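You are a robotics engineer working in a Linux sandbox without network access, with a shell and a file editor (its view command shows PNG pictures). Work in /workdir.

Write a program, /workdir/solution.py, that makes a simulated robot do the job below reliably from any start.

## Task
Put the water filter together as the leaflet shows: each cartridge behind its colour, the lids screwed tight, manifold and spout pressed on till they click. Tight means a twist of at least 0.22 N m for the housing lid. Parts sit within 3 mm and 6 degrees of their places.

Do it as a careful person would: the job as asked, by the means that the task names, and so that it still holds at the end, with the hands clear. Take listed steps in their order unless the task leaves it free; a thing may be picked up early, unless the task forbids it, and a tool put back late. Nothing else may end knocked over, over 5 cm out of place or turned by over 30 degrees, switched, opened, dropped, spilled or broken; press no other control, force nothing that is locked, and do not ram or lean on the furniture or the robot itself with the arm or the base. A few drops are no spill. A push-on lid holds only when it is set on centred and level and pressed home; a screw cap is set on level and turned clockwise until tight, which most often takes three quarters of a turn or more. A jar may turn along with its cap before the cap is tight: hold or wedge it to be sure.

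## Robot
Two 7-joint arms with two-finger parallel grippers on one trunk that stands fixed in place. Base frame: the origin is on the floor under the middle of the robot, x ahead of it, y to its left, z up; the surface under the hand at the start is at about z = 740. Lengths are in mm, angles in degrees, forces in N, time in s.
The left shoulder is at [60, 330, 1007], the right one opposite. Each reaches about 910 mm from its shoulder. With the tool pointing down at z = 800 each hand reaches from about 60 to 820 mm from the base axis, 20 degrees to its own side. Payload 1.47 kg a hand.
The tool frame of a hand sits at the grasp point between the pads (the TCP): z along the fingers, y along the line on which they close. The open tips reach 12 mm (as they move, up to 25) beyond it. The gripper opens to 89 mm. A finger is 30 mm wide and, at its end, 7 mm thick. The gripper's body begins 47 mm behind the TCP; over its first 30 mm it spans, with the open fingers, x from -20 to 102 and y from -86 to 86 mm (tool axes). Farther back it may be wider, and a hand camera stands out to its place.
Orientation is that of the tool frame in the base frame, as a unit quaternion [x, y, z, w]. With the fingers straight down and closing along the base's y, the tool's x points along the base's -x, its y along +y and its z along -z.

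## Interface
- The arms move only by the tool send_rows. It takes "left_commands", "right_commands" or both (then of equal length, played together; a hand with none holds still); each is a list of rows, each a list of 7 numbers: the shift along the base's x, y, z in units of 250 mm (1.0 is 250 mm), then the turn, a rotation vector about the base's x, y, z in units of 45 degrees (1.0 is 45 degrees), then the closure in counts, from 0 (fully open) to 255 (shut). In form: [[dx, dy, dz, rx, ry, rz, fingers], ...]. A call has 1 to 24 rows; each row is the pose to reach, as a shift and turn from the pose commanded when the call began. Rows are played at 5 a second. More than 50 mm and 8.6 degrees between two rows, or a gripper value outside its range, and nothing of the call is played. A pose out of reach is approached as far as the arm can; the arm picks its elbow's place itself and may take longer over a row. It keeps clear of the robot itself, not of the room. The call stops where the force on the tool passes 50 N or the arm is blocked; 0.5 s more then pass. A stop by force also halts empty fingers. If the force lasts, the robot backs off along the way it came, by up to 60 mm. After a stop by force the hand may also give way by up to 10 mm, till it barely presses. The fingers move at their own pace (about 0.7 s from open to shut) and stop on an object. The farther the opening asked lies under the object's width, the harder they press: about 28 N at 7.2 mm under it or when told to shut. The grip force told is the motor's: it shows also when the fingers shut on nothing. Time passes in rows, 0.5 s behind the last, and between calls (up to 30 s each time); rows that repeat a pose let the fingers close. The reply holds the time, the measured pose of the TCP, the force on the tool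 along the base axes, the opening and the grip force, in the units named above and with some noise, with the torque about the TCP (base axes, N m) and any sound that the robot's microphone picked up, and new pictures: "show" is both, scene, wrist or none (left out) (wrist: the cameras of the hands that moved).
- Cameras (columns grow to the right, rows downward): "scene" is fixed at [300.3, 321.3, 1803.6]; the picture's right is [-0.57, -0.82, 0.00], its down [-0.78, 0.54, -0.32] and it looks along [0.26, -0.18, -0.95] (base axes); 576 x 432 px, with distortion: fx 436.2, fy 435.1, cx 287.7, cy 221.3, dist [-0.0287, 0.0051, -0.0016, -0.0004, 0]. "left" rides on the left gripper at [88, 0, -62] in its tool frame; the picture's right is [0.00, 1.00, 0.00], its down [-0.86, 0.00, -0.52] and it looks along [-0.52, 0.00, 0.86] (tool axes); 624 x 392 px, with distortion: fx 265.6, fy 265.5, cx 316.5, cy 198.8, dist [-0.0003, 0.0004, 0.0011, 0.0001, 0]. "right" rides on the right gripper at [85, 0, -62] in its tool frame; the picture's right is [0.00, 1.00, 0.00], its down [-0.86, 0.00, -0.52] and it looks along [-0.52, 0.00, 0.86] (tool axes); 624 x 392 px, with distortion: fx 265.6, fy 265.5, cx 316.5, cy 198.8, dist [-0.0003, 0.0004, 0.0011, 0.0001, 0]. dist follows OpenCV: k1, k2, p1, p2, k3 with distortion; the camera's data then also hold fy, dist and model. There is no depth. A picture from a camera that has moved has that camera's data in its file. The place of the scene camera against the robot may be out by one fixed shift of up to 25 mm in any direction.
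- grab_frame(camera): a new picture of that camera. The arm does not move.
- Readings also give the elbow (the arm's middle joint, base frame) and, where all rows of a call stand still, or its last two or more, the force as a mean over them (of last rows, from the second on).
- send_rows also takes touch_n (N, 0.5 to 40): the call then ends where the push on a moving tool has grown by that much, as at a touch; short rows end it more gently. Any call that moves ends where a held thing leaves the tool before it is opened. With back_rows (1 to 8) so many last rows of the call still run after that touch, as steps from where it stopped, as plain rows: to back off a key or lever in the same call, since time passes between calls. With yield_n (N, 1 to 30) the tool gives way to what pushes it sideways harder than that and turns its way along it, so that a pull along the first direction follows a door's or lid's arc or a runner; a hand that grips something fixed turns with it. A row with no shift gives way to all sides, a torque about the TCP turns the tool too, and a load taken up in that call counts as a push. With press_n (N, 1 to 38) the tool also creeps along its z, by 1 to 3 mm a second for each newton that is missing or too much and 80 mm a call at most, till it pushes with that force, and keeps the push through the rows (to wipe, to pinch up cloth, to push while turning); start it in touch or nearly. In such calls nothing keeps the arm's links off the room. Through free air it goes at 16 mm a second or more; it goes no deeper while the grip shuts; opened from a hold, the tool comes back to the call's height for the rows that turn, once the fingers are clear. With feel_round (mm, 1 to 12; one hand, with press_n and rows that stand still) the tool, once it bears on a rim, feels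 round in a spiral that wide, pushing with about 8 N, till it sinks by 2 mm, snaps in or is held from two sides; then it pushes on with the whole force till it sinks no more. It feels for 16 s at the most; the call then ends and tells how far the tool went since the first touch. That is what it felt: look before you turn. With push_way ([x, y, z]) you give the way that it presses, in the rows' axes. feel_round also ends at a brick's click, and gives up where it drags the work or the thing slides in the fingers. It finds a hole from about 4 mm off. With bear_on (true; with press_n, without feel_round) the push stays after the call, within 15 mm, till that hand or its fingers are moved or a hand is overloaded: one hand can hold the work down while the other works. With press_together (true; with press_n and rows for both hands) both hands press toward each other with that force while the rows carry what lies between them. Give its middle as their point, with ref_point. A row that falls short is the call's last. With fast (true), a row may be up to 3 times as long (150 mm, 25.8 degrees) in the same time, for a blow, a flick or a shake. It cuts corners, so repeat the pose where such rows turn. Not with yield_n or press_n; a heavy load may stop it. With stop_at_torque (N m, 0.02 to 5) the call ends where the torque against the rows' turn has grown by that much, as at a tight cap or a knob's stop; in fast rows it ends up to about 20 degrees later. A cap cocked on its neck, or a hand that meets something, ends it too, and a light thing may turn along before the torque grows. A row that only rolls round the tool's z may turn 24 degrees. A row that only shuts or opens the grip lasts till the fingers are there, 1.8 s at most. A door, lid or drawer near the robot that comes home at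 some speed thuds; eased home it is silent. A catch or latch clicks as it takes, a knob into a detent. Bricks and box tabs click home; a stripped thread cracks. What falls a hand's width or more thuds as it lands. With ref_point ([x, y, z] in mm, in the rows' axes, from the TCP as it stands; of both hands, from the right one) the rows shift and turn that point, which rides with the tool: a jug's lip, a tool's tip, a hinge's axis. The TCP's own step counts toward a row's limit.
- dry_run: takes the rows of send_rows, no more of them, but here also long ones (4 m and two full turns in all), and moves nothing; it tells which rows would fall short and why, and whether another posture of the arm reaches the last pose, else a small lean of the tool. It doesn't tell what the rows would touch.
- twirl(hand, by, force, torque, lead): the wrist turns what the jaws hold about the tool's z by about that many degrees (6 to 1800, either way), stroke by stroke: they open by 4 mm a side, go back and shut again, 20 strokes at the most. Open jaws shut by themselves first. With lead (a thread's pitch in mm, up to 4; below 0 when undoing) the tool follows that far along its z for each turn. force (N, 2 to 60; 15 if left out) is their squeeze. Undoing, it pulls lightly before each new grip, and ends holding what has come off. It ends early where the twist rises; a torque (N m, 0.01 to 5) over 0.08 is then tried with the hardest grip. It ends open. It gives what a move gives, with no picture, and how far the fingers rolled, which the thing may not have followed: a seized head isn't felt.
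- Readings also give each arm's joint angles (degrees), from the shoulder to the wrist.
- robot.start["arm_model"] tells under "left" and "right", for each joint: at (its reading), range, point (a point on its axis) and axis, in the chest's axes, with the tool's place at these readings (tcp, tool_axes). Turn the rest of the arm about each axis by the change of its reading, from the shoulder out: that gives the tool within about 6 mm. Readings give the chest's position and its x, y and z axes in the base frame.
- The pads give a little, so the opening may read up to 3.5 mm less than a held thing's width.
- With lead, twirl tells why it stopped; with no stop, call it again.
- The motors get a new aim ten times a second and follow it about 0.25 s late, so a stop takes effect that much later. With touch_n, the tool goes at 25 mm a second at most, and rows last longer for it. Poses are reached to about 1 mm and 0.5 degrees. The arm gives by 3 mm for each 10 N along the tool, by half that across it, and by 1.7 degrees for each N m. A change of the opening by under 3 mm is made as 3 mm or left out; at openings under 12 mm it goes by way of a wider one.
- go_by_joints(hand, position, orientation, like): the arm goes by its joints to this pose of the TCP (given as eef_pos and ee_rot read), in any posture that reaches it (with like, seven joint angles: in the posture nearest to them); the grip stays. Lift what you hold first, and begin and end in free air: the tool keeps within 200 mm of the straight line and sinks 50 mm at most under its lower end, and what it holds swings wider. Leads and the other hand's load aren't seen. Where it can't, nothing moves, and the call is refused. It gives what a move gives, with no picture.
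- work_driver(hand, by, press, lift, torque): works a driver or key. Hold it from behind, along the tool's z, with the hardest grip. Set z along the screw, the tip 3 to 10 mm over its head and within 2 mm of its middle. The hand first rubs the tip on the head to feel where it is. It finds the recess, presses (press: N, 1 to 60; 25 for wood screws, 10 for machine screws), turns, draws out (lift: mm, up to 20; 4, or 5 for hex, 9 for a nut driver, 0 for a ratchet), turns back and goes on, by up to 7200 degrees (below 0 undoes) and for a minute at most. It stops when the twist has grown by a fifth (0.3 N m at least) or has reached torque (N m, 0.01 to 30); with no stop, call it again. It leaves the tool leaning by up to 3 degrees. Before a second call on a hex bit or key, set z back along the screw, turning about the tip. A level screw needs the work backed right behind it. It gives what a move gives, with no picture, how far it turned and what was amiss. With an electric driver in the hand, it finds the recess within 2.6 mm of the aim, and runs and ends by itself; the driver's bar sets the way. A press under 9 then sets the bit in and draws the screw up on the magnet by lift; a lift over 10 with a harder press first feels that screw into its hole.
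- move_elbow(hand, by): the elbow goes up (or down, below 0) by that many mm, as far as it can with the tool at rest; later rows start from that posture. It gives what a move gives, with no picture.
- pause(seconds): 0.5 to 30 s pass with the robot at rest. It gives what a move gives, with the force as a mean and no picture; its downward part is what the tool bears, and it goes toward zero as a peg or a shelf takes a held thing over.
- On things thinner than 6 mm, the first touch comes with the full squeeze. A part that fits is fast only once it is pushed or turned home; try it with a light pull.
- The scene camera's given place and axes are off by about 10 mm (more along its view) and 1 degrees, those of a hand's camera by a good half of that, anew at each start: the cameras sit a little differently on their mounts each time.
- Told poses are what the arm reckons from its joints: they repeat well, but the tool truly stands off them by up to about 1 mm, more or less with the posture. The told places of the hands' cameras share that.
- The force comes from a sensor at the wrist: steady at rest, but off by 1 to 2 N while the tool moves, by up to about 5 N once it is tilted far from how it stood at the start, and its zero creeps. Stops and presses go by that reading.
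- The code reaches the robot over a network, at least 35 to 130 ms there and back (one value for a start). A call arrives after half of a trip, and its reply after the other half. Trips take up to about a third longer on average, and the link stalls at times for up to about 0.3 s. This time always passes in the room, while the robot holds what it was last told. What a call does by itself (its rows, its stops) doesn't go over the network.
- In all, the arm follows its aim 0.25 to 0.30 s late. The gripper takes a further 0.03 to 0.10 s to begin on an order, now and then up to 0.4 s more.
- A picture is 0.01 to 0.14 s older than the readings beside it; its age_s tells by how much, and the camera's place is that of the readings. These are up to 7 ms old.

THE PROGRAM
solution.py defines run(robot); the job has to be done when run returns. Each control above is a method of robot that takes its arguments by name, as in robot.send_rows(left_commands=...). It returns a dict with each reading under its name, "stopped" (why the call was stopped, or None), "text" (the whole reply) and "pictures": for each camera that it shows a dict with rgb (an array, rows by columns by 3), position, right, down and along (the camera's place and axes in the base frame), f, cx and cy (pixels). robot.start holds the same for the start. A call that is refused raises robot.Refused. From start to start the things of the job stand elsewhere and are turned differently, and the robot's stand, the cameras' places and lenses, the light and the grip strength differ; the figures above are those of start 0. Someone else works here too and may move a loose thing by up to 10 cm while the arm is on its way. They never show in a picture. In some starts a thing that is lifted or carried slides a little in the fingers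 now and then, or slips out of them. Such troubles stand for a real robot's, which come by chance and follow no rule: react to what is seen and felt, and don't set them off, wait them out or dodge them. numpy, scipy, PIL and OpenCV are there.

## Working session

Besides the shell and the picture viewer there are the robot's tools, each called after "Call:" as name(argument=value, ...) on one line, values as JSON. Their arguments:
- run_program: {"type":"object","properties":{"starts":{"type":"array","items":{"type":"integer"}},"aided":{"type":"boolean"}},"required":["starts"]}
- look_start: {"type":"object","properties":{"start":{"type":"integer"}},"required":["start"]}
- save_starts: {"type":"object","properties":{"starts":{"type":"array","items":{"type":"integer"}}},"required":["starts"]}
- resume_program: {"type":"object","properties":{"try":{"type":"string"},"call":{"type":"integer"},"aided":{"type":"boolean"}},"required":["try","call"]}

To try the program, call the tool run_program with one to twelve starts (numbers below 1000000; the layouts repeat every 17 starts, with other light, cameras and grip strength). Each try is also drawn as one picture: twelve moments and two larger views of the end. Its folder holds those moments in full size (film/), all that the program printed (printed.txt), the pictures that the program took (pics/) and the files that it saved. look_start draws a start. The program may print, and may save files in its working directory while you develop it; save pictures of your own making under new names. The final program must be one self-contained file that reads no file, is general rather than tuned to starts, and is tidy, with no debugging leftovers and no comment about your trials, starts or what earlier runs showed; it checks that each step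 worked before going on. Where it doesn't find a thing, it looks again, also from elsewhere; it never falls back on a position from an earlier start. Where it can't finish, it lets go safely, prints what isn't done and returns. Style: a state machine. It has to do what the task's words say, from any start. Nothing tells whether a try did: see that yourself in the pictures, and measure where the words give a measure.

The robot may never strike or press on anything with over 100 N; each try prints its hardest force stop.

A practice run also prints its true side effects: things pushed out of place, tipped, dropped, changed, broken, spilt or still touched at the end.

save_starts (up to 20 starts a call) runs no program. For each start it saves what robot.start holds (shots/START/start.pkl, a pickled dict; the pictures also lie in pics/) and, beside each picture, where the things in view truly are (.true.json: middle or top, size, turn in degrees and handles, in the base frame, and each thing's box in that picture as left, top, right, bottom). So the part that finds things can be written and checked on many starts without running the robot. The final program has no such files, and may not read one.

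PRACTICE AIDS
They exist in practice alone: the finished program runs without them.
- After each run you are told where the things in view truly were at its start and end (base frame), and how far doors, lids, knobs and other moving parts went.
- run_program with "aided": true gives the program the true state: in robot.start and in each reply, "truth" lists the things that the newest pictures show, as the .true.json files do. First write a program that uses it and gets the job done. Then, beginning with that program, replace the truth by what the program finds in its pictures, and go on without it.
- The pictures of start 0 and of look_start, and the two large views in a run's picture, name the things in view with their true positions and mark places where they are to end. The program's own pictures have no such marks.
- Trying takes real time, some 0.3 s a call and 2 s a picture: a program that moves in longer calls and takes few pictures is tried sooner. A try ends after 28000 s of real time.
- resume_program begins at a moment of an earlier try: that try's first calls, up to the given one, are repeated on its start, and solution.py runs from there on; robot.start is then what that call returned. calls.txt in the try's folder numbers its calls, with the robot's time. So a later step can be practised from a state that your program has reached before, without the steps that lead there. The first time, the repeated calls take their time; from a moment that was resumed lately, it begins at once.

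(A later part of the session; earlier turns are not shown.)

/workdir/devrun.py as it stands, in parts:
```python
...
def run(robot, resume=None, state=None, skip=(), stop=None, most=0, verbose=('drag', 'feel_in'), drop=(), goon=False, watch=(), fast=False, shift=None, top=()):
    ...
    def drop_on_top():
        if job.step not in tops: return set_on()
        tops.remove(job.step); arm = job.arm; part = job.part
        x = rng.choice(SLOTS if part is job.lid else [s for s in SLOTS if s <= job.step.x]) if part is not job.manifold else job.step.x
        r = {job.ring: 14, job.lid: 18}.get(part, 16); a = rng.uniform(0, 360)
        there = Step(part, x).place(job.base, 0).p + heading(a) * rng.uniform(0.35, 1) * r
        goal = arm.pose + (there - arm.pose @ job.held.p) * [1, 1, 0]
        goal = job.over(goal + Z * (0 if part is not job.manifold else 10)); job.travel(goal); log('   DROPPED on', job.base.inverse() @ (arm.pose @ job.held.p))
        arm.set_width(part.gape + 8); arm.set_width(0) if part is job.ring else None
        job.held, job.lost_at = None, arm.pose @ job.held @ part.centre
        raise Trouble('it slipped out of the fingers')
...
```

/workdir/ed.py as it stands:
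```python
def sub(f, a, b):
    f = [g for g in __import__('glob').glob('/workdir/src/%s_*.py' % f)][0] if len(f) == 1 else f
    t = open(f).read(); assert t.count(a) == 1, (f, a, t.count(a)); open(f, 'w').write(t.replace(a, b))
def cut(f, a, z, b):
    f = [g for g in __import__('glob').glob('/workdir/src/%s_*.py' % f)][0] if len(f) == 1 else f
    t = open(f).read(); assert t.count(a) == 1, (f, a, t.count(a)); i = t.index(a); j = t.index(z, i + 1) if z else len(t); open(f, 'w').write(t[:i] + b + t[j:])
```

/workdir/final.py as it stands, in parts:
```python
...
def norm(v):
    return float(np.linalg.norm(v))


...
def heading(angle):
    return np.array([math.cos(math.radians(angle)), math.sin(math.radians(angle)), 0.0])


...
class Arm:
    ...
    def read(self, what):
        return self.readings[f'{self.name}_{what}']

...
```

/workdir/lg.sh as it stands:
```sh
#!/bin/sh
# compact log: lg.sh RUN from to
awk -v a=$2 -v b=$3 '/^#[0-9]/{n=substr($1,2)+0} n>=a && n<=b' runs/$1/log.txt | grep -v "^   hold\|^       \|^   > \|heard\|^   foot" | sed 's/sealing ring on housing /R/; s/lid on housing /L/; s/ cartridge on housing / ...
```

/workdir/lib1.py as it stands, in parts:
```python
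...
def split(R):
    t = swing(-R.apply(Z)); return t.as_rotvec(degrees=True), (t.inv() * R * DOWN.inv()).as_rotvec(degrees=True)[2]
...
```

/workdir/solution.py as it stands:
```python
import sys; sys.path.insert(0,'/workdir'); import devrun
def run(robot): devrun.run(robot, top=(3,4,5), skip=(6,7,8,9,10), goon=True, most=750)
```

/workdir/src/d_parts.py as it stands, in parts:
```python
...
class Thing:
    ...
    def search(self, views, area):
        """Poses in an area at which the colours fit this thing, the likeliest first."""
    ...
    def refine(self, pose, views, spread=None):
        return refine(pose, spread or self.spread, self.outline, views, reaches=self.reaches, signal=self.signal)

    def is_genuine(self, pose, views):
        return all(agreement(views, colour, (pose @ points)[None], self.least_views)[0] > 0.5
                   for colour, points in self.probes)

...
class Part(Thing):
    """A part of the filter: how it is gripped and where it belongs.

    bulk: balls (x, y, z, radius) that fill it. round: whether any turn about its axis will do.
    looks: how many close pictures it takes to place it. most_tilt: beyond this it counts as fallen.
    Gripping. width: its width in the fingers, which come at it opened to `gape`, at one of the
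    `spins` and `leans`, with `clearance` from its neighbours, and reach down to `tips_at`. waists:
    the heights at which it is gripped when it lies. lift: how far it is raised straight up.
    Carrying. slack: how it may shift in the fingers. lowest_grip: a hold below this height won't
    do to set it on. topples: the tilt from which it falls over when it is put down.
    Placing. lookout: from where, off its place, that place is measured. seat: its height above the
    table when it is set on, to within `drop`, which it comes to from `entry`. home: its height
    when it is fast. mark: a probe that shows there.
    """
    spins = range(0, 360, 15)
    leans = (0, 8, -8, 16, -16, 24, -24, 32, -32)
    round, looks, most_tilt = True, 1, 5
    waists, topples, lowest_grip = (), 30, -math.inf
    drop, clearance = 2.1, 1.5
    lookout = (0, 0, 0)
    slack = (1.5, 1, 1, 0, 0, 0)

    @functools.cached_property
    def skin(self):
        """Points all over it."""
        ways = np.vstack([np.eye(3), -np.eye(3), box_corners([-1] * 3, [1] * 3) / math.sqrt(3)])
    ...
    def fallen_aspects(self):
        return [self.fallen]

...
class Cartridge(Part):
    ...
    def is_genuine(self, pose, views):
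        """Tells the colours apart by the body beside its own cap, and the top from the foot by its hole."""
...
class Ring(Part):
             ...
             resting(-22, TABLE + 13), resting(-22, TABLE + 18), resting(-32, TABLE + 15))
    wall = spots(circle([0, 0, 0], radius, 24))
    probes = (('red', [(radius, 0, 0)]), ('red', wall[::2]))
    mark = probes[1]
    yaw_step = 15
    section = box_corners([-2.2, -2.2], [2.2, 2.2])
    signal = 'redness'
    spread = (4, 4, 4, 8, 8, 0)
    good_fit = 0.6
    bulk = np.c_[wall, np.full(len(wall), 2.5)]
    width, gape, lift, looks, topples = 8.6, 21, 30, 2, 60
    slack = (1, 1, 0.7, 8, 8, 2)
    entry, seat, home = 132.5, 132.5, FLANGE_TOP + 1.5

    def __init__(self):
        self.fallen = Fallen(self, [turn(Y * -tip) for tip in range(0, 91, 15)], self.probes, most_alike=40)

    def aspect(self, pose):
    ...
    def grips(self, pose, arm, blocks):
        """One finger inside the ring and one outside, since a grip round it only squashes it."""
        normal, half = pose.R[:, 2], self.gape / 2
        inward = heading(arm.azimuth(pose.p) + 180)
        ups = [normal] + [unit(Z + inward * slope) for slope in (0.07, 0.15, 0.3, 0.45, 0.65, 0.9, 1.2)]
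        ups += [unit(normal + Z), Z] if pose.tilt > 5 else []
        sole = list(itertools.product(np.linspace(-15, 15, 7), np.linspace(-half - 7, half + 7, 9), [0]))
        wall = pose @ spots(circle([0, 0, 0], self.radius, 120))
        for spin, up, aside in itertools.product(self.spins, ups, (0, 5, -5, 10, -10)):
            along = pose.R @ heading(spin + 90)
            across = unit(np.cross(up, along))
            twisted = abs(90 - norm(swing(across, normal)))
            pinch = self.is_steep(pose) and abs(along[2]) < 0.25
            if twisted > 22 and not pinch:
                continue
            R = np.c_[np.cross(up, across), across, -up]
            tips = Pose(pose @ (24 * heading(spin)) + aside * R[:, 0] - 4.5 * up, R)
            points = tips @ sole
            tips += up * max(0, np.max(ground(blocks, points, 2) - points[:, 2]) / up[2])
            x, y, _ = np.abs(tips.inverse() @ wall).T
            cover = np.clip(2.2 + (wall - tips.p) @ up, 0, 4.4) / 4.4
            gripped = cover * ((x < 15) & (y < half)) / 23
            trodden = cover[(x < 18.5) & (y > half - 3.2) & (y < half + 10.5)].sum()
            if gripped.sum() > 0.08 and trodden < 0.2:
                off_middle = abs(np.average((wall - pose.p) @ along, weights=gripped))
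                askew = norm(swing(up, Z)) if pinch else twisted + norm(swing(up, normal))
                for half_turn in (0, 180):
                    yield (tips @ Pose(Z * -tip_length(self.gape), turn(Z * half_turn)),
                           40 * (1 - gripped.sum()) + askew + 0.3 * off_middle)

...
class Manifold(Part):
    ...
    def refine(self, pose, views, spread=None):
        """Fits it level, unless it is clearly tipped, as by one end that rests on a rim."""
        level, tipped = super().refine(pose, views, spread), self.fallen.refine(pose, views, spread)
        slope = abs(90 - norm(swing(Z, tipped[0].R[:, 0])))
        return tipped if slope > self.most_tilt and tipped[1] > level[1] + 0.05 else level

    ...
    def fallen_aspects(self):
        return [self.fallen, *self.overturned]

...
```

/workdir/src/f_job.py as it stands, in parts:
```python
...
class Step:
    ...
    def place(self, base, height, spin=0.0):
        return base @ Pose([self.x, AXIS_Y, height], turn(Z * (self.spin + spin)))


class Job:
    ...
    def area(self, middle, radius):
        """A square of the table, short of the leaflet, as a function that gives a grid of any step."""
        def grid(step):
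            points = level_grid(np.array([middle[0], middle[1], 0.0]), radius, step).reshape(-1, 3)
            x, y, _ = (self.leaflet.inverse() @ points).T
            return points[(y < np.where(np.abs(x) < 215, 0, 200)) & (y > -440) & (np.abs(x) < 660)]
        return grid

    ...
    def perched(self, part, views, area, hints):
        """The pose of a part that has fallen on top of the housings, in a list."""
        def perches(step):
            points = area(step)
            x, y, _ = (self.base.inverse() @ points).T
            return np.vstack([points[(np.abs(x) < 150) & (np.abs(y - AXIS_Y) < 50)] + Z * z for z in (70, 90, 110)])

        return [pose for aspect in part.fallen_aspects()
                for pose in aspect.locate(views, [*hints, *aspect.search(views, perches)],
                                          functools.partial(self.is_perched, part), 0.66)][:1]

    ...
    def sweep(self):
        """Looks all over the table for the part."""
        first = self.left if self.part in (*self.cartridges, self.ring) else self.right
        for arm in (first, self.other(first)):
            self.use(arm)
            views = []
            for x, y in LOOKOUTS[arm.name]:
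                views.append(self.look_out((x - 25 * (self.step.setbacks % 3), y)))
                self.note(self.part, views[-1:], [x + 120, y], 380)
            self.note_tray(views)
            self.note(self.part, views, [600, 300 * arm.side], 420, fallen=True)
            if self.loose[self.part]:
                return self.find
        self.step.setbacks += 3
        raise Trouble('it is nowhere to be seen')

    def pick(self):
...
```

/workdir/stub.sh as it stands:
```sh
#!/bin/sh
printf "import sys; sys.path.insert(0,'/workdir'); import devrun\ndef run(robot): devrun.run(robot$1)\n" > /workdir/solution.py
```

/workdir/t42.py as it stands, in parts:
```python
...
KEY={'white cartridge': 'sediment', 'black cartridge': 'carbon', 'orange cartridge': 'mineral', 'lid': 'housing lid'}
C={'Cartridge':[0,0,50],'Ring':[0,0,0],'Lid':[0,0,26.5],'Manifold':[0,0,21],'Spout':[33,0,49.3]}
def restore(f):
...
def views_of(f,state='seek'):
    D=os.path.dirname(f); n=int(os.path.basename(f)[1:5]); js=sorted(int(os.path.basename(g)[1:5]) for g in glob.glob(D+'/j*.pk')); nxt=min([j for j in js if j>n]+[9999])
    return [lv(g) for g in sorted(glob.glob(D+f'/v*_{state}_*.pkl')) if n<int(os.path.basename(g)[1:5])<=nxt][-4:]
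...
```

```bash
cd /workdir; ./lg.sh 100_start104 140 345 | grep "\[R" | grep -v "recover\|^--\|align \[R.\]$\|set_on \[R.\]$" | sed 's/send_rows stopped: stopped in row//; s/TROUBLE it slipped out of the fingers.*/SLIP/' | cut -c1-200 | head -22;  sed -n '/^#446 /,/^#464 /p' runs/100_start101/log.txt | cut -c1-200; grep -B12 "met something" runs/100_*/log.txt | grep "tilt\|met some" | cut -c1-170
```

```text
#151 241s set_on [R1] | DROPPED on [-100.8 4.8 149.8] | SLIP
#156 248s seek [R1] | loose [([672.0, 500.0, 743.0], 21, 'err [11.6 4.1 -9.7] tilt 21.3/23'), ([635.0, 213.0, 753.0], 23, 'err [ 4.
#160 253s check [R1] | q 0.66 off [-3.5 -5.9 22.3] err [-0.6 -1.2 0.8] tilt 40.7/43 high 154
#164 259s find [R1] | left [508.2 153.5 859.7] err [ 0.2 -0.5 0.7] tilt 41.8/43
#172 276s pick [R1] | tool [514.2 170.8 897. ] lean [ 0. -0. 0.] twist 182 opening 8.7 held [ 0. 0. 45.4]
#189 301s put_down [R1] | #195 posture left [62.2, 55.5, -70.7, 159.5, -25.4, -71.9, -33.9]
#195 313s find [R1] | TROUBLE it is not where it was seen left [596.3 330.3 967.4] 88.5
#210 355s find [R1] | left [552.8 325.6 748.5] err [-0.2 -0.4 0.5] tilt 0.0/0
#214 362s pick [R1] | tool [540.7 346.1 770.4] lean [ 0. -0. 0.] twist 28 opening 9.5 held [ -0.1 -23.5 22.6]
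#240 399s check [R1] | q 0.48 off [1. 0.7 9.8] err [ 1.4 -1.6 -0.7] tilt 21.2/23 high 161
#244 404s level_ring [R1]
#255 423s check [R1] | q 0.48 off [-0.9 -0.8 0.2] err [-0.5 -1.1 0.7] tilt 1.5/0 high 10
#260 433s find [R2] | left [630.8 212.5 752.6] err [ 0.8 -0.5 -0.4] tilt 22.8/24
#264 442s pick [R2] | tool [606.5 202.9 774.4] lean [22.8 0.2 -0. ] twist 103 opening 8.7 held [ -0.6 -23.5 22.8]
#291 477s set_on [R2] | DROPPED on [-100.8 1.9 149.3] | SLIP
#296 484s seek [R2] | loose [([659.0, 496.0, 753.0], 22, 'err [-0.9 1.1 -0.1] tilt 22.2/23')]
#304 498s find [R2] | left [660.6 495.3 753.1] err [0.6 0.3 0.1] tilt 22.0/23
#309 514s pick [R2] | tool [651.4 479.9 783.2] lean [-9.4 5.8 0. ] twist 135 opening 9.1 held [ -0.6 -23.5 26.5]
#340 554s check [R2] | q 0.51 off [-0.1 0.9 10.2] err [-1.5 -1.6 0.7] tilt 21.3/21 high 185
#344 559s level_ring [R2]
#446 772s pick [sealing ring on housing 3]
   TROUBLE the fingers did not close on it left [522.7 224.7 895. ] 0.0
   > sealing ring on housing 3: the fingers did not close on it
#462 798s recover [sealing ring on housing 3]
#464 802s find [sealing ring on housing 3]
runs/100_start105/log.txt-   q 0.48 off [ 1.6 -4.4 20.3] err [ 0.1  1.5 -1.2] tilt 35.0/49 high 333
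runs/100_start105/log.txt-   left [590.3 254.3 859.9] err [ 0.3 -1.7  0.9] tilt 48.1/49
runs/100_start105/log.txt-   hold [-1.1  0.7 45.4] d [-1.1  0.7 -0. ] [ 0.7 -2.2 -1.7] before err [ -7.5  13.6 -10. ] tilt 90.2/45 after err [ -6.8  14.7 -10. ] tilt 89.4
runs/100_start105/log.txt-   left [501.4 582.4 758.1] err [ 0.4 -1.6  0.1] tilt 3.7/3
runs/100_start105/log.txt:   TROUBLE the fingers met something on their way down left [522.3 569.7 784.7] 20.3
runs/100_start105/log.txt:   > sealing ring on housing 1: the fingers met something on their way down
runs/100_start105/log.txt-   left [501.5 582.7 758.1] err [ 0.5 -1.3  0.1] tilt 3.6/3
runs/100_start105/log.txt:   TROUBLE the fingers met something on their way down left [513.8 562.  784.2] 20.3
runs/100_start105/log.txt:   > sealing ring on housing 1: the fingers met something on their way down
runs/100_start105/log.txt-   left [501.5 582.6 758.1] err [ 0.5 -1.4  0.1] tilt 3.6/3
runs/100_start105/log.txt:   TROUBLE the fingers met something on their way down left [525.2 582.4 785.3] 20.8
runs/100_start105/log.txt:   > sealing ring on housing 1: the fingers met something on their way down
```

```bash
cd /workdir; cat > t45.py <<'E'
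# qualities of true and false perched fits
from t42 import *
def one(f):
    try: job=restore(f); vs=views_of(f)
    except Exception as e: return None
    if len(vs)<4 or type(job.part).__name__ not in sys.argv[1]: return None
    if max(np.abs(b.R.T@b.R-np.eye(3)).max() for b in job.bases.values())>1e-3: return None
    job.arm=job.left if vs[0].arm.name=='left' else job.right
    part=job.part; point=np.mean([v.tool.p for v in vs],0); fits=[]
    for a in part.fallen_aspects():
        a.locate=lambda views,guesses,allowed,*k,a=a:[fits.append((q,p@t)) for p,q in (a.refine(g,views) for g in guesses) for t in a.twins if q>0.4 and allowed(p@t) and a.is_genuine(p@t,views)] and []
    job.perched(part,vs,job.area(point,250),())
    T={tuple(t['centre']):t for v in vs for t in v.truth or [] if KEY.get(part.name,part.name) in t['name']}
    c=np.array(C[type(part).__name__],float)
    homes=[s.place(job.base,part.home)@c for s in job.steps if s.done and s.part is part]
    hi=[t for t in T.values() if t['centre'][2]>825 and all(norm(h-t['centre'])>4 for h in homes)]
    good=lambda p:any(norm(p@c-t['centre'])<4 for t in hi)
    return f[5:-8],[t['tilt'] for t in hi],round(max([q for q,p in fits if good(p)],default=0),2),round(max([q for q,p in fits if not any(norm(p@c-t['centre'])<25 for t in hi)],default=0),2)
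if __name__=='__main__':
    fs=sorted(f for p in sys.argv[2:] for f in glob.glob(f'runs/{p}*/j*_seek.pk'))
    with Pool(2) as p: R=[r for r in p.map(one,fs,1) if r]
    for r in R: print(*r)
E
time python t45.py Ring 05 06 07 08 09 10
```

```text
054_start36/j0232 [] 0 0
099_start101/j0157 [49] 0.86 0
099_start101/j0247 [51, 41] 0.83 0
099_start101/j0357 [43, 3] 0.8 0
099_start102/j0161 [52] 0.86 0
099_start102/j0295 [51] 0.86 0
099_start102/j0392 [52, 49] 0.83 0
099_start103/j0199 [35] 0.77 0
099_start104/j0162 [43] 0.73 0
099_start104/j0281 [53] 0.69 0
099_start104/j0419 [79] 0.6 0
099_start137/j0151 [48] 0.79 0
099_start137/j0193 [51] 0.76 0
099_start137/j0320 [42] 0.67 0
099_start142/j0181 [34] 0.78 0
099_start142/j0230 [56] 0.79 0
099_start142/j0366 [41] 0.78 0
099_start142/j0403 [0, 36] 0.66 0
100_start101/j0304 [43] 0.8 0
100_start101/j0429 [31] 0.75 0
100_start102/j0294 [] 0 0
100_start103/j0351 [51] 0.76 0
100_start104/j0296 [38] 0.62 0
100_start105/j0330 [] 0 0
real	0m48.345s
user	1m30.301s
sys	0m1.882s
```

```bash
cd /workdir; time python t45.py Lid,Cartridge,Spout,Manifold 07 08 09 | awk '$NF>0.45 || $(NF-1)>0'
```

```text
074_start72/j0122 [] 0 0.53
083_start82/j0205 [] 0 0.49
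083_start83/j0055 [] 0 0.64
083_start83/j0086 [] 0 0.69
083_start83/j0393 [] 0 0.55
083_start87/j0172 [] 0 0.57
083_start87/j0278 [] 0 0.54
083_start88/j0195 [] 0 0.46
083_start89/j0058 [] 0 0.5
083_start90/j0133 [] 0 0.5
083_start90/j0284 [] 0 0.57
083_start91/j0056 [] 0 0.47
083_start92/j0061 [] 0 0.47
083_start92/j0125 [] 0 0.58
083_start92/j0348 [] 0 0.69
087_start112/j0222 [] 0 0.51
087_start113/j0059 [] 0 0.53
087_start119/j0122 [] 0 0.67
087_start120/j0120 [76] 0.76 0
087_start92/j0118 [] 0 0.62
099_start142/j0053 [] 0 0.46
real	9m11.722s
user	17m59.327s
sys	0m1.698s
```

```bash
cd /workdir; python - <<'E'
from ed import *
sub('f','''functools.partial(self.is_perched, part), 0.66)][:1]''','''functools.partial(self.is_perched, part), part.perched_fit)][:1]''')
sub('d','''    round, looks, most_tilt = True, 1, 5
''','''    round, looks, most_tilt, perched_fit = True, 1, 5, 0.72
''')
sub('d','''    good_fit = 0.6
    bulk = np.c_[wall''','''    good_fit, perched_fit = 0.6, 0.5
    bulk = np.c_[wall''')
sub('d','''most_tilt: beyond this it counts as fallen.
''','''most_tilt: beyond this it counts as fallen.
    perched_fit: how well it has to fit to be believed on top of the housings.
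''')
sub('d','''pose @ (24 * heading(spin))''','''pose @ ((20 if pinch else 24) * heading(spin))''')
sub('f','''        self.step.setbacks += 3
''','''        self.step.setbacks += 3
        self.lost_at = self.base @ [SLOTS[self.step.setbacks % 3], AXIS_Y, 0]
''')
sub('/workdir/devrun.py','''rng.choice(SLOTS if part is job.lid else [s for s in SLOTS if s <= job.step.x])''','''rng.choice([s for s in SLOTS if (s >= job.step.x if part is job.lid else s <= job.step.x)])''')
E
./stub.sh ", top=(6,7,8,9), skip=(3,4,5,10), goon=True, most=700"
```

```text
(no output)
```

Call:
run_program(starts=[137,101,102,104,106,107], aided=true)

```text
start 137: the program ran to its end; ended at 2154 s after 712 calls; force stops 0; side effects: none; picture: runs/101_start137/film.png
truly, at the start (base frame, mm): water filter base middle [570.0, -1.0, 817.0], turned -82.0 degrees; sediment cartridge middle [645.0, 310.0, 796.0], turned -90.0 degrees; sealing ring middle [442.0, 142.0, 742.0], turned 10.0 degrees; carbon cartridge middle [645.0, 227.0, 796.0], turned -90.0 degrees; sealing ring middle [714.0, 402.0, 758.0], turned -147.0 degrees; mineral cartridge middle [645.0, 393.0, 796.0], turned -90.0 degrees; sealing ring middle [617.0, 479.0, 742.0], turned 16.0 degrees; housing lid middle [483.0, -229.0, 772.0], turned -88.0 degrees; housing lid middle [486.0, -312.0, 772.0], turned -88.0 degrees; housing lid middle [489.0, -395.0, 772.0], turned -88.0 degrees; pipe manifold middle [576.0, -308.0, 767.0], turned -88.0 degrees; swivel spout middle [651.0, -301.0, 795.0], turned -178.0 degrees; filter lid tray middle [561.0, -309.0, 758.0], turned -88.0 degrees
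truly, at the end (base frame, mm): water filter base middle [570.0, -1.0, 817.0], turned -82.0 degrees; sediment cartridge middle [564.0, 104.0, 820.0], turned -109.0 degrees; sealing ring middle [442.0, 142.0, 742.0], turned 10.0 degrees; carbon cartridge middle [575.0, 20.0, 820.0], turned -110.0 degrees; sealing ring middle [714.0, 402.0, 758.0], turned -147.0 degrees; mineral cartridge middle [587.0, -64.0, 820.0], turned -133.0 degrees; sealing ring middle [617.0, 479.0, 742.0], turned 16.0 degrees; housing lid middle [565.0, 105.0, 866.0], turned 110.0 degrees; housing lid middle [576.0, 20.0, 866.0], turned 0.0 degrees; housing lid middle [587.0, -64.0, 866.0], turned 78.0 degrees; pipe manifold middle [560.0, -278.0, 758.0], turned -144.0 degrees; swivel spout middle [651.0, -301.0, 795.0], turned -178.0 degrees; filter lid tray middle [561.0, -309.0, 758.0], turned -88.0 degrees

start 101: the program ran to its end; ended at 1967 s after 648 calls; force stops 0; side effects: wf manifold on the floor; picture: runs/101_start101/film.png
truly, at the start (base frame, mm): water filter base middle [497.0, 112.0, 817.0], turned -90.0 degrees; sediment cartridge middle [595.0, 410.0, 796.0], turned -90.0 degrees; sealing ring middle [490.0, 570.0, 751.0], turned -61.0 degrees; carbon cartridge middle [614.0, 305.0, 796.0], turned 123.0 degrees; sealing ring middle [444.0, 413.0, 754.0], turned -129.0 degrees; mineral cartridge middle [614.0, 461.0, 796.0], turned -96.0 degrees; sealing ring middle [623.0, 180.0, 742.0], turned 117.0 degrees; housing lid middle [455.0, -105.0, 772.0], turned -92.0 degrees; housing lid middle [453.0, -188.0, 772.0], turned -92.0 degrees; housing lid middle [451.0, -271.0, 772.0], turned -92.0 degrees; pipe manifold middle [543.0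, -191.0, 767.0], turned -92.0 degrees; swivel spout middle [618.0, -189.0, 795.0], turned 179.0 degrees; cartridge tray middle [535.0, 410.0, 748.0], turned -90.0 degrees; filter lid tray middle [528.0, -190.0, 758.0], turned -92.0 degrees
truly, at the end (base frame, mm): water filter base middle [497.0, 112.0, 817.0], turned -90.0 degrees; sediment cartridge middle [508.0, 216.0, 820.0], turned -120.0 degrees; sealing ring middle [490.0, 570.0, 751.0], turned -61.0 degrees; carbon cartridge middle [506.0, 131.0, 820.0], turned 105.0 degrees; sealing ring middle [444.0, 413.0, 754.0], turned -129.0 degrees; sealing ring middle [622.0, 180.0, 742.0], turned 119.0 degrees; housing lid middle [506.0, 47.0, 866.0], turned 163.0 degrees; housing lid middle [507.0, 217.0, 866.0], turned 139.0 degrees; housing lid middle [506.0, 132.0, 866.0], turned -150.0 degrees; swivel spout middle [618.0, -189.0, 795.0], turned 179.0 degrees; cartridge tray middle [535.0, 410.0, 748.0], turned -90.0 degrees

start 102: the program ran to its end; ended at 1748 s after 714 calls; force stops 0; side effects: wf lid0 on the floor; wf lid2 on the floor; picture: runs/101_start102/film.png
truly, at the start (base frame, mm): water filter base middle [575.0, 155.0, 817.0], turned -92.0 degrees; sediment cartridge middle [714.0, 459.0, 796.0], turned 179.0 degrees; sealing ring middle [535.0, 516.0, 753.0], turned -47.0 degrees; carbon cartridge middle [695.0, 377.0, 796.0], turned -90.0 degrees; sealing ring middle [491.0, 352.0, 754.0], turned 102.0 degrees; mineral cartridge middle [698.0, 625.0, 790.0], turned -11.0 degrees; sealing ring middle [600.0, 359.0, 753.0], turned -48.0 degrees; housing lid middle [560.0, -77.0, 772.0], turned -90.0 degrees; housing lid middle [560.0, -160.0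, 772.0], turned -90.0 degrees; housing lid middle [560.0, -243.0, 772.0], turned -90.0 degrees; pipe manifold middle [650.0, -160.0, 767.0], turned -90.0 degrees; swivel spout middle [725.0, -156.0, 795.0], turned -180.0 degrees; filter lid tray middle [635.0, -160.0, 758.0], turned -90.0 degrees; cartridge tray middle [635.0, 460.0, 748.0], turned -90.0 degrees
truly, at the end (base frame, mm): water filter base middle [575.0, 155.0, 817.0], turned -92.0 degrees; sediment cartridge middle [588.0, 260.0, 820.0], turned 158.0 degrees; sealing ring middle [535.0, 516.0, 753.0], turned -47.0 degrees; carbon cartridge middle [584.0, 175.0, 820.0], turned -122.0 degrees; sealing ring middle [491.0, 352.0, 754.0], turned 102.0 degrees; mineral cartridge middle [580.0, 89.0, 820.0], turned -63.0 degrees; sealing ring middle [600.0, 359.0, 753.0], turned -48.0 degrees; housing lid middle [1271.0, -667.0, 28.0], turned 172.0 degrees; housing lid middle [588.0, 259.0, 866.0], turned 28.0 degrees; pipe manifold middle [634.0, -99.0, 767.0], turned -158.0 degrees; swivel spout middle [725.0, -156.0, 795.0], turned -180.0 degrees; cartridge tray middle [635.0, 460.0, 748.0], turned -90.0 degrees

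start 104: the program ran to its end; ended at 1826 s after 702 calls; force stops 0; side effects: wf lid0 on the floor; wf lid1 on the floor; wf manifold on the floor; picture: runs/101_start104/film.png
truly, at the start (base frame, mm): water filter base middle [499.0, 55.0, 817.0], turned -91.0 degrees; sediment cartridge middle [595.0, 360.0, 796.0], turned -90.0 degrees; sealing ring middle [660.0, 496.0, 753.0], turned -169.0 degrees; carbon cartridge middle [605.0, 295.0, 796.0], turned 25.0 degrees; sealing ring middle [393.0, 414.0, 755.0], turned -104.0 degrees; mineral cartridge middle [595.0, 443.0, 796.0], turned -90.0 degrees; sealing ring middle [630.0, 213.0, 753.0], turned 170.0 degrees; housing lid middle [460.0, -177.0, 772.0], turned -90.0 degrees; housing lid middle [460.0, -260.0, 772.0], turned -90.0 degrees; housing lid middle [474.0, -354.0, 772.0], turned 149.0 degrees; pipe manifold middle [550.0, -260.0, 767.0], turned -90.0 degrees; swivel spout middle [625.0, -256.0, 795.0], turned -180.0 degrees; filter lid tray middle [535.0, -260.0, 758.0], turned -90.0 degrees; cartridge tray middle [535.0, 360.0, 748.0], turned -90.0 degrees
truly, at the end (base frame, mm): water filter base middle [500.0, 54.0, 817.0], turned -92.0 degrees; sediment cartridge middle [511.0, 158.0, 820.0], turned -149.0 degrees; sealing ring middle [660.0, 496.0, 753.0], turned -169.0 degrees; carbon cartridge middle [509.0, 73.0, 820.0], turned -8.0 degrees; sealing ring middle [393.0, 414.0, 755.0], turned -104.0 degrees; mineral cartridge middle [507.0, -11.0, 820.0], turned -141.0 degrees; sealing ring middle [630.0, 213.0, 753.0], turned 170.0 degrees; housing lid middle [512.0, 159.0, 867.0], turned -2.0 degrees; pipe manifold middle [255.0, 114.0, 45.0],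 turned 37.0 degrees; swivel spout middle [625.0, -256.0, 795.0], turned -180.0 degrees; cartridge tray middle [535.0, 360.0, 748.0], turned -90.0 degrees

start 106: the program ran to its end; ended at 2034 s after 707 calls; force stops 0; side effects: wf lid0 on the floor; wf manifold on the floor; picture: runs/101_start106/film.png
truly, at the start (base frame, mm): water filter base middle [574.0, 50.0, 817.0], turned -97.0 degrees; sediment cartridge middle [629.0, 342.0, 796.0], turned -115.0 degrees; sealing ring middle [544.0, 525.0, 742.0], turned -15.0 degrees; carbon cartridge middle [642.0, 247.0, 796.0], turned 162.0 degrees; sealing ring middle [429.0, 348.0, 757.0], turned -29.0 degrees; mineral cartridge middle [630.0, 438.0, 796.0], turned -91.0 degrees; sealing ring middle [734.0, 340.0, 742.0], turned 173.0 degrees; housing lid middle [506.0, -179.0, 772.0], turned -91.0 degrees; housing lid middle [504.0, -262.0, 772.0], turned -91.0 degrees; housing lid middle [503.0, -345.0, 772.0], turned -91.0 degrees; pipe manifold middle [594.0, -264.0, 767.0], turned -91.0 degrees; swivel spout middle [669.0, -262.0, 795.0], turned 179.0 degrees; filter lid tray middle [579.0, -263.0, 758.0], turned -91.0 degrees; cartridge tray middle [568.0, 357.0, 748.0], turned -91.0 degrees
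truly, at the end (base frame, mm): water filter base middle [570.0, 51.0, 817.0], turned -100.0 degrees; sediment cartridge middle [597.0, 153.0, 820.0], turned -135.0 degrees; sealing ring middle [544.0, 525.0, 742.0], turned -15.0 degrees; carbon cartridge middle [582.0, 68.0, 820.0], turned 132.0 degrees; sealing ring middle [429.0, 348.0, 757.0], turned -29.0 degrees; mineral cartridge middle [568.0, -14.0, 820.0], turned -144.0 degrees; sealing ring middle [734.0, 340.0, 742.0], turned 173.0 degrees; housing lid middle [597.0, 153.0, 866.0], turned -21.0 degrees; housing lid middle [583.0, 69.0, 866.0], turned 136.0 degrees; pipe manifold middle [375.0, 151.0, 12.0], turned 41.0 degrees; swivel spout middle [669.0, -261.0, 795.0], turned 179.0 degrees; cartridge tray middle [568.0, 357.0, 748.0], turned -91.0 degrees

start 107: the program ran to its end; ended at 1909 s after 714 calls; force stops 0; side effects: wf lid1 on the floor; wf manifold on the floor; picture: runs/101_start107/film.png
truly, at the start (base frame, mm): water filter base middle [557.0, 190.0, 817.0], turned -88.0 degrees; sediment cartridge middle [649.0, 499.0, 796.0], turned -135.0 degrees; sealing ring middle [574.0, 603.0, 753.0], turned 101.0 degrees; carbon cartridge middle [645.0, 427.0, 796.0], turned -90.0 degrees; sealing ring middle [433.0, 354.0, 751.0], turned 50.0 degrees; mineral cartridge middle [645.0, 593.0, 796.0], turned -90.0 degrees; sealing ring middle [519.0, 692.0, 742.0], turned -172.0 degrees; housing lid middle [511.0, -8.0, 772.0], turned -20.0 degrees; housing lid middle [510.0, -110.0, 772.0], turned -90.0 degrees; housing lid middle [495.0, -212.0, 772.0], turned 2.0 degrees; pipe manifold middle [600.0, -110.0, 767.0], turned -90.0 degrees; swivel spout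 middle [675.0, -106.0, 795.0], turned -180.0 degrees; filter lid tray middle [585.0, -110.0, 758.0], turned -90.0 degrees; cartridge tray middle [585.0, 510.0, 748.0], turned -90.0 degrees
truly, at the end (base frame, mm): water filter base middle [557.0, 190.0, 817.0], turned -89.0 degrees; sealing ring middle [574.0, 603.0, 753.0], turned 101.0 degrees; carbon cartridge middle [564.0, 210.0, 820.0], turned -118.0 degrees; sealing ring middle [427.0, 359.0, 742.0], turned 48.0 degrees; mineral cartridge middle [568.0, 125.0, 820.0], turned -141.0 degrees; sealing ring middle [519.0, 692.0, 742.0], turned -172.0 degrees; housing lid middle [563.0, 296.0, 866.0], turned 130.0 degrees; housing lid middle [565.0, 211.0, 866.0], turned -148.0 degrees; pipe manifold middle [237.0, 253.0, 38.0], turned 54.0 degrees; swivel spout middle [674.0, -106.0, 795.0], turned -180.0 degrees; cartridge tray middle [585.0, 510.0, 748.0], turned -90.0 degrees
```

```bash
cd /workdir; python - <<'E'
import glob,re,collections,os
C=collections.Counter(); N=collections.Counter()
for f in sorted(glob.glob('runs/*/log.txt')):
    t=open(f).read(); blocks=re.split(r'\n(?=#\d)',t)
    for b in blocks:
        m=re.match(r'#(\d+) \d+s (\w+) \[(\w+)',b)
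        if not m: continue
        if m[2]=='pick' and 'TROUBLE' not in b: N[m[3]]+=1
        if 'slipped' in b and 'DROPPED' not in b:
            C[m[3],m[2]]+=1
            if m[3]!='sealing': print(f[5:-8],m[1],m[2],m[3],re.search(r'fingers (.*)',b)[1][:50])
print(N); print(C)
for f in sorted(glob.glob('runs/*/printed.txt')):
    if not os.path.exists(f[:-11]+'log.txt'):
        for l in open(f):
            if 'slipped' in l: print(f[5:-12],l.strip()[:40])
E
for s in 137 101 102 104 106 107; do echo == $s; ./lg.sh 101_start$s 0 2000 | grep -A4 "set_on \[\(L\|man\).*DROPPED" | grep -v "recover\|^--" | sed 's/TROUBLE it slipped out of the fingers.*/SLIP/; s/err \[[^]]*\]//g' | cut -c1-130 | head -9; done
```

```text
022_start9 75 align black left [ 543.   377.9 1019.9] 0.0
022_start9 121 align orange left [ 475.   342.8 1019.6] 0.0
033_start15 402 align spout right [610.7 -17.4 918.8] 0.0
038_start10 309 recover orange left [488.7 142.1 979.9] 0.0
038_start9 230 put_down white left [538.5 462.2 857.2] 0.0
038_start9 572 pick orange left [535.  549.5 958.9] 0.0
038_start9 597 pick orange left [534.1 548.4 959.6] 0.0
049_start19 385 align spout right [ 545.3 -143.6  908.4] 0.0
049_start25 388 align lid right [ 612.7 -144.5  837.3] 0.0
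049_start25 734 put_down spout right [ 585.5 -133.3  818.5] 0.0
049_start26 332 align lid right [403.3 -71.6 844.5] 0.0
049_start28 69 pick black left [599.6 350.6 960.2] 0.0
054_start36 392 align lid right [ 467.1 -154.7  894.3] 0.0
060_start51 371 align manifold right [551.4  54.1 942.8] 0.0
072_start51 47 put_down manifold left [714.8 375.9 804.2] 0.0
074_start72 119 align lid right [ 542.2 -124.8  940.8] 0.0
083_start83 41 pick white left [626.8 541.6 959.3] 0.0
083_start83 379 pick white left [649.3 311.5 894.7] 0.0
083_start83 486 pick black left [629.  442.1 958.2] 0.0
083_start87 156 pick white left [631.8 142.8 894. ] 0.0
083_start87 275 put_down white left [629.6 142.8 818.8] 0.9
083_start88 241 press spout left [571.4  53.1 948.7] 0.0
087_start114 181 align black left [570.  321.  894.5] 0.0
087_start83 51 align lid left [539.6   3.3 931.1] 0.0
087_start83 268 pick spout right [590.    9.5 825.2] 0.0
099_start101 1022 put_down lid left [567.9 367.8 897.4] 0.0
099_start101 1049 put_down lid left [577.8 360.4 810.9] 0.0
099_start101 1076 align lid left [549.2 381.7 908.5] 0.0
099_start137 637 recover lid right [ 663.1 -208.2  870.1] 0.0
099_start137 1012 align manifold right [533.  -52.8 934.8] 0.0
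099_start137 1382 align manifold left [578.1 159.5 878.7] 0.0
099_start142 41 pick white left [545.3 510.  959.4] 0.0
Counter({'lid': 486, 'sealing': 338, 'manifold': 188, 'white': 157, 'black': 151, 'orange': 131, 'spout': 89})
Counter({('lid', 'align'): 6, ('white', 'pick'): 4, ('manifold', 'align'): 3, ('black', 'align'): 2, ('spout', 'align'): 2, ('white', 'put_down'): 2, ('orange', 'pick'): 2, ('black', 'pick'): 2, ('sealing', 'pick'): 2, ('sealing', 'align'): 2, ('lid', 'put_down'): 2, ('orange', 'align'): 1, ('orange', 'recover'): 1, ('spout', 'put_down'): 1, ('manifold', 'put_down'): 1, ('spout', 'press'): 1, ('spout', 'pick'): 1, ('lid', 'recover'): 1, ('sealing', 'put_down'): 1})
062_start100 sealing ring on housing 3: it slipped ou
062_start100 lid on housing 1: it slipped out of the 
090_start124 sealing ring on housing 2: it slipped ou
090_start132 sealing ring on housing 1: it slipped ou
090_start132 sealing ring on housing 2: it slipped ou
097_start138 manifold: it slipped out of the fingers
097_start142 sealing ring on housing 2: it slipped ou
097_start142 sealing ring on housing 3: it slipped ou
== 137
#145 249s set_on [L1] | DROPPED on [-112.6 3.6 149. ] | SLIP
#149 256s seek [L1] | loose [([672.0, 170.0, 753.0], 29, ' tilt 28.9/29'), ([489.0, -395.0, 746.0], 0, 'err [ 0.3
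#170 291s find [L1] | right [ 482.7 -229.2 746. ]  tilt 0.0/0
#174 313s pick [L1] | tool [ 482.8 -229.3 775.2] lean [ 0. -0. 0.] twist 28 opening 55.2 held [ 0.3 -0. 29.8]
#227 459s set_on [L2] | DROPPED on [ 56.1 13. 155.8] | SLIP
#231 466s seek [L2] | loose [([647.0, 81.0, 787.0], 150, ' tilt 150.4/147'), ([671.0, 169.0, 753.0], 28, 'err [-
#239 480s find [L2] | left [672.8 169.9 753. ]  tilt 28.5/29
#251 527s pick [L2] | tool [672.5 155.7 778.8] lean [28.5 -0.4 0. ] twist 269 opening 56.0 held [ 0.1 0. 28.6]
#336 822s set_on [L3] | DROPPED on [ 56. 4.6 167.1] | SLIP
== 101
#151 251s set_on [L1] | DROPPED on [ 69.6 20.6 164.5] | SLIP
#155 258s seek [L1] | loose [([455.0, -106.0, 746.0], 0, ' tilt 0.0/0'), ([678.0, 17.0, 740.0], 0, 'err [0.6 1.2
#164 280s find [L1] | right [ 452.9 -188.7 746. ]  tilt 0.0/0
#168 302s pick [L1] | tool [ 452.9 -188.8 775.2] lean [ 0. -0. 0.] twist 65 opening 55.2 held [ 0.6 0. 29.7]
#236 485s set_on [L2] | DROPPED on [ 59.7 12.2 152.7] | SLIP
#240 492s seek [L2] | #242 posture left [98.4, -39.6, -72.0, 101.8, -37.5, 92.0, -90.2] | loose [([677.0, 17.0, 740.0], 0, ' tilt 
#251 517s find [L2] | right [676.6 15.7 740. ]  tilt 0.0/0
#255 547s pick [L2] | tool [676.8 15.7 769.2] lean [ 0. -0. 0.] twist 29 opening 55.9 held [ 0.4 -0. 29.6]
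#346 814s set_on [L3] | DROPPED on [ 73.7 3.8 165.6] | SLIP
== 102
#155 260s set_on [L1] | DROPPED on [ -6.8 -4.3 149.2] | SLIP
#159 267s seek [L1] | loose [([577.0, -71.0, 796.0], 79, ' tilt 78.8/0'), ([561.0, -160.0, 746.0], 0, 'err [ 0.5
#167 282s find [L1] | left [ 560.2 -159.7 746. ]  tilt 0.0/0
#174 303s pick [L1] | tool [ 560.1 -159.7 775.2] lean [ 0. -0. 0.] twist 134 opening 56.0 held [ 0.1 -0. 29.3]
#225 454s set_on [L2] | DROPPED on [-23.8 -9.3 157.6] | SLIP
#229 460s seek [L2] | loose [([577.0, -71.0, 796.0], 79, ' tilt 78.8/0')]
#249 489s find [L2] | TROUBLE it is not where it was seen left [545.8 -22.2 943.2] 88.4
== 104
#147 244s set_on [L1] | DROPPED on [ 64. -5.5 162.2] | SLIP
#151 252s seek [L1] | loose [([462.0, -178.0, 746.0], 0, ' tilt 0.0/0'), ([475.0, -355.0, 746.0], 0, 'err [ 1. -
#159 266s find [L1] | right [ 473.7 -354.8 746. ]  tilt 0.0/0
#162 285s pick [L1] | TROUBLE it is not where it was seen right [ 473.4 -354.6 833.6] 88.9
#233 476s set_on [L2] | DROPPED on [ 50.5 -0.8 148.7] | SLIP
#237 483s seek [L2] | loose []
#246 504s find [L2] | left [ 460.1 -177.9 746. ]  tilt 0.0/0
#246 504s sweep [L2] | TROUBLE it is nowhere to be seen left [ 575.2 99.4 1070.2] 88.9
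#697 1817s set_on [manifold] | DROPPED on [ 2. -6.5 173. ] | SLIP
== 106
#146 242s set_on [L1] | DROPPED on [ 79.7 4.8 161.8] | SLIP
#150 249s seek [L1] | loose [([505.0, -262.0, 746.0], 0, ' tilt 0.0/0'), ([503.0, -345.0, 746.0], 0, 'err [0.3 0
#161 274s find [L1] | left [ 505. -262.5 746. ]  tilt 0.0/0
#165 297s pick [L1] | tool [ 503.6 -260.6 777.1] lean [-6.9 -4. 0. ] twist 173 opening 56.1 held [-2.4 0. 31. ]
#234 476s set_on [L2] | DROPPED on [-28. 8.2 164.1] | SLIP
#238 483s seek [L2] | loose [([600.0, 79.0, 863.0], 72, ' tilt 72.3/72')]
#259 518s find [L2] | left [599.6 78.9 862. ]  tilt 71.9/72
#268 548s pick [L2] | tool [604.9 88.4 876.4] lean [ 50.5 -24.3 0. ] twist 268 opening 56.1 held [-18.5 0. -0.3]
#574 1516s set_on [manifold] | DROPPED on [ -1.5 -0.5 172.4] | SLIP
== 107
#146 244s set_on [L1] | DROPPED on [ -7.5 7.8 148.8] | SLIP
#150 250s seek [L1] | loose [([569.0, 195.0, 862.0], 76, ' tilt 76.0/76'), ([510.0, -110.0, 746.0], 0, 'err [ 0.1
#158 265s find [L1] | left [568.9 194.4 862. ]  tilt 74.6/76
#167 298s pick [L1] | tool [570.7 166.6 879.5] lean [23.9 2.2 -0. ] twist 113 opening 55.7 held [-17.5 -0. 27.4]
#277 540s set_on [L2] | DROPPED on [ 59.2 -3.4 153.7] | SLIP
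#281 547s seek [L2] | loose [([494.0, -213.0, 746.0], 0, ' tilt 0.0/0')]
#289 561s find [L2] | left [ 495.1 -211.4 746. ]  tilt 0.0/0
#292 583s pick [L2] | tool [ 495.1 -211.2 775.2] lean [ 0. -0. 0.] twist 36 opening 54.7 held [ 0.4 0. 32.6]
#573 1428s set_on [manifold] | DROPPED on [ -4.8 2.4 173.3] | SLIP
```

```bash
cd /workdir && ls && wc -l src/*.py && cat build.py && cat stub.sh
```

```text
__pycache__
ba.py
bm.py
build.py
collect.py
dev.py
devrun.py
dr.py
dr.sh
e.py
ed.py
fallback_036.py
fallback_062.py
fallback_090.py
final.py
fit0.py
geo.py
lg.sh
lib0.py
lib1.py
log.txt
main0.py
p1.py
p2.py
p3.py
p4.py
p5.py
p6.py
p7.py
p8.py
pics
rs.py
runs
shots
show.py
sm.sh
solution.py
src
st.sh
st2.sh
start0
stub.sh
t.py
t10.py
t11.py
t12.py
t13.py
t14.py
t15.py
t16.py
t17.py
t18.py
t19.py
t2.py
t20.py
t21.py
t22.py
t23.py
t24.py
t25.py
t26.py
t27.py
t28.py
t29.py
t3.py
t30.py
t31.py
t32.py
t33.py
t34.py
t35.py
t36.py
t37.py
t38.py
t39.py
t4.py
t40.py
t41.py
t42.py
t43.py
t44.py
t45.py
t5.py
t6.py
t7.py
t8.py
t9.py
tmp
tr.py
   268 src/a_motion.py
   207 src/b_vision.py
    88 src/c_base.py
   617 src/d_parts.py
    58 src/e_plan.py
   921 src/f_job.py
  2159 total
import glob
out = []
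for f in sorted(glob.glob('src/[a-z]_*.py')):
    t = ''.join(l for l in open(f) if not l.rstrip().endswith('# dev')).strip('\n')
    out.append(t)
open('final.py', 'w').write('\n\n\n'.join(out) + '\n')
#!/bin/sh
printf "import sys; sys.path.insert(0,'/workdir'); import devrun\ndef run(robot): devrun.run(robot$1)\n" > /workdir/solution.py
```

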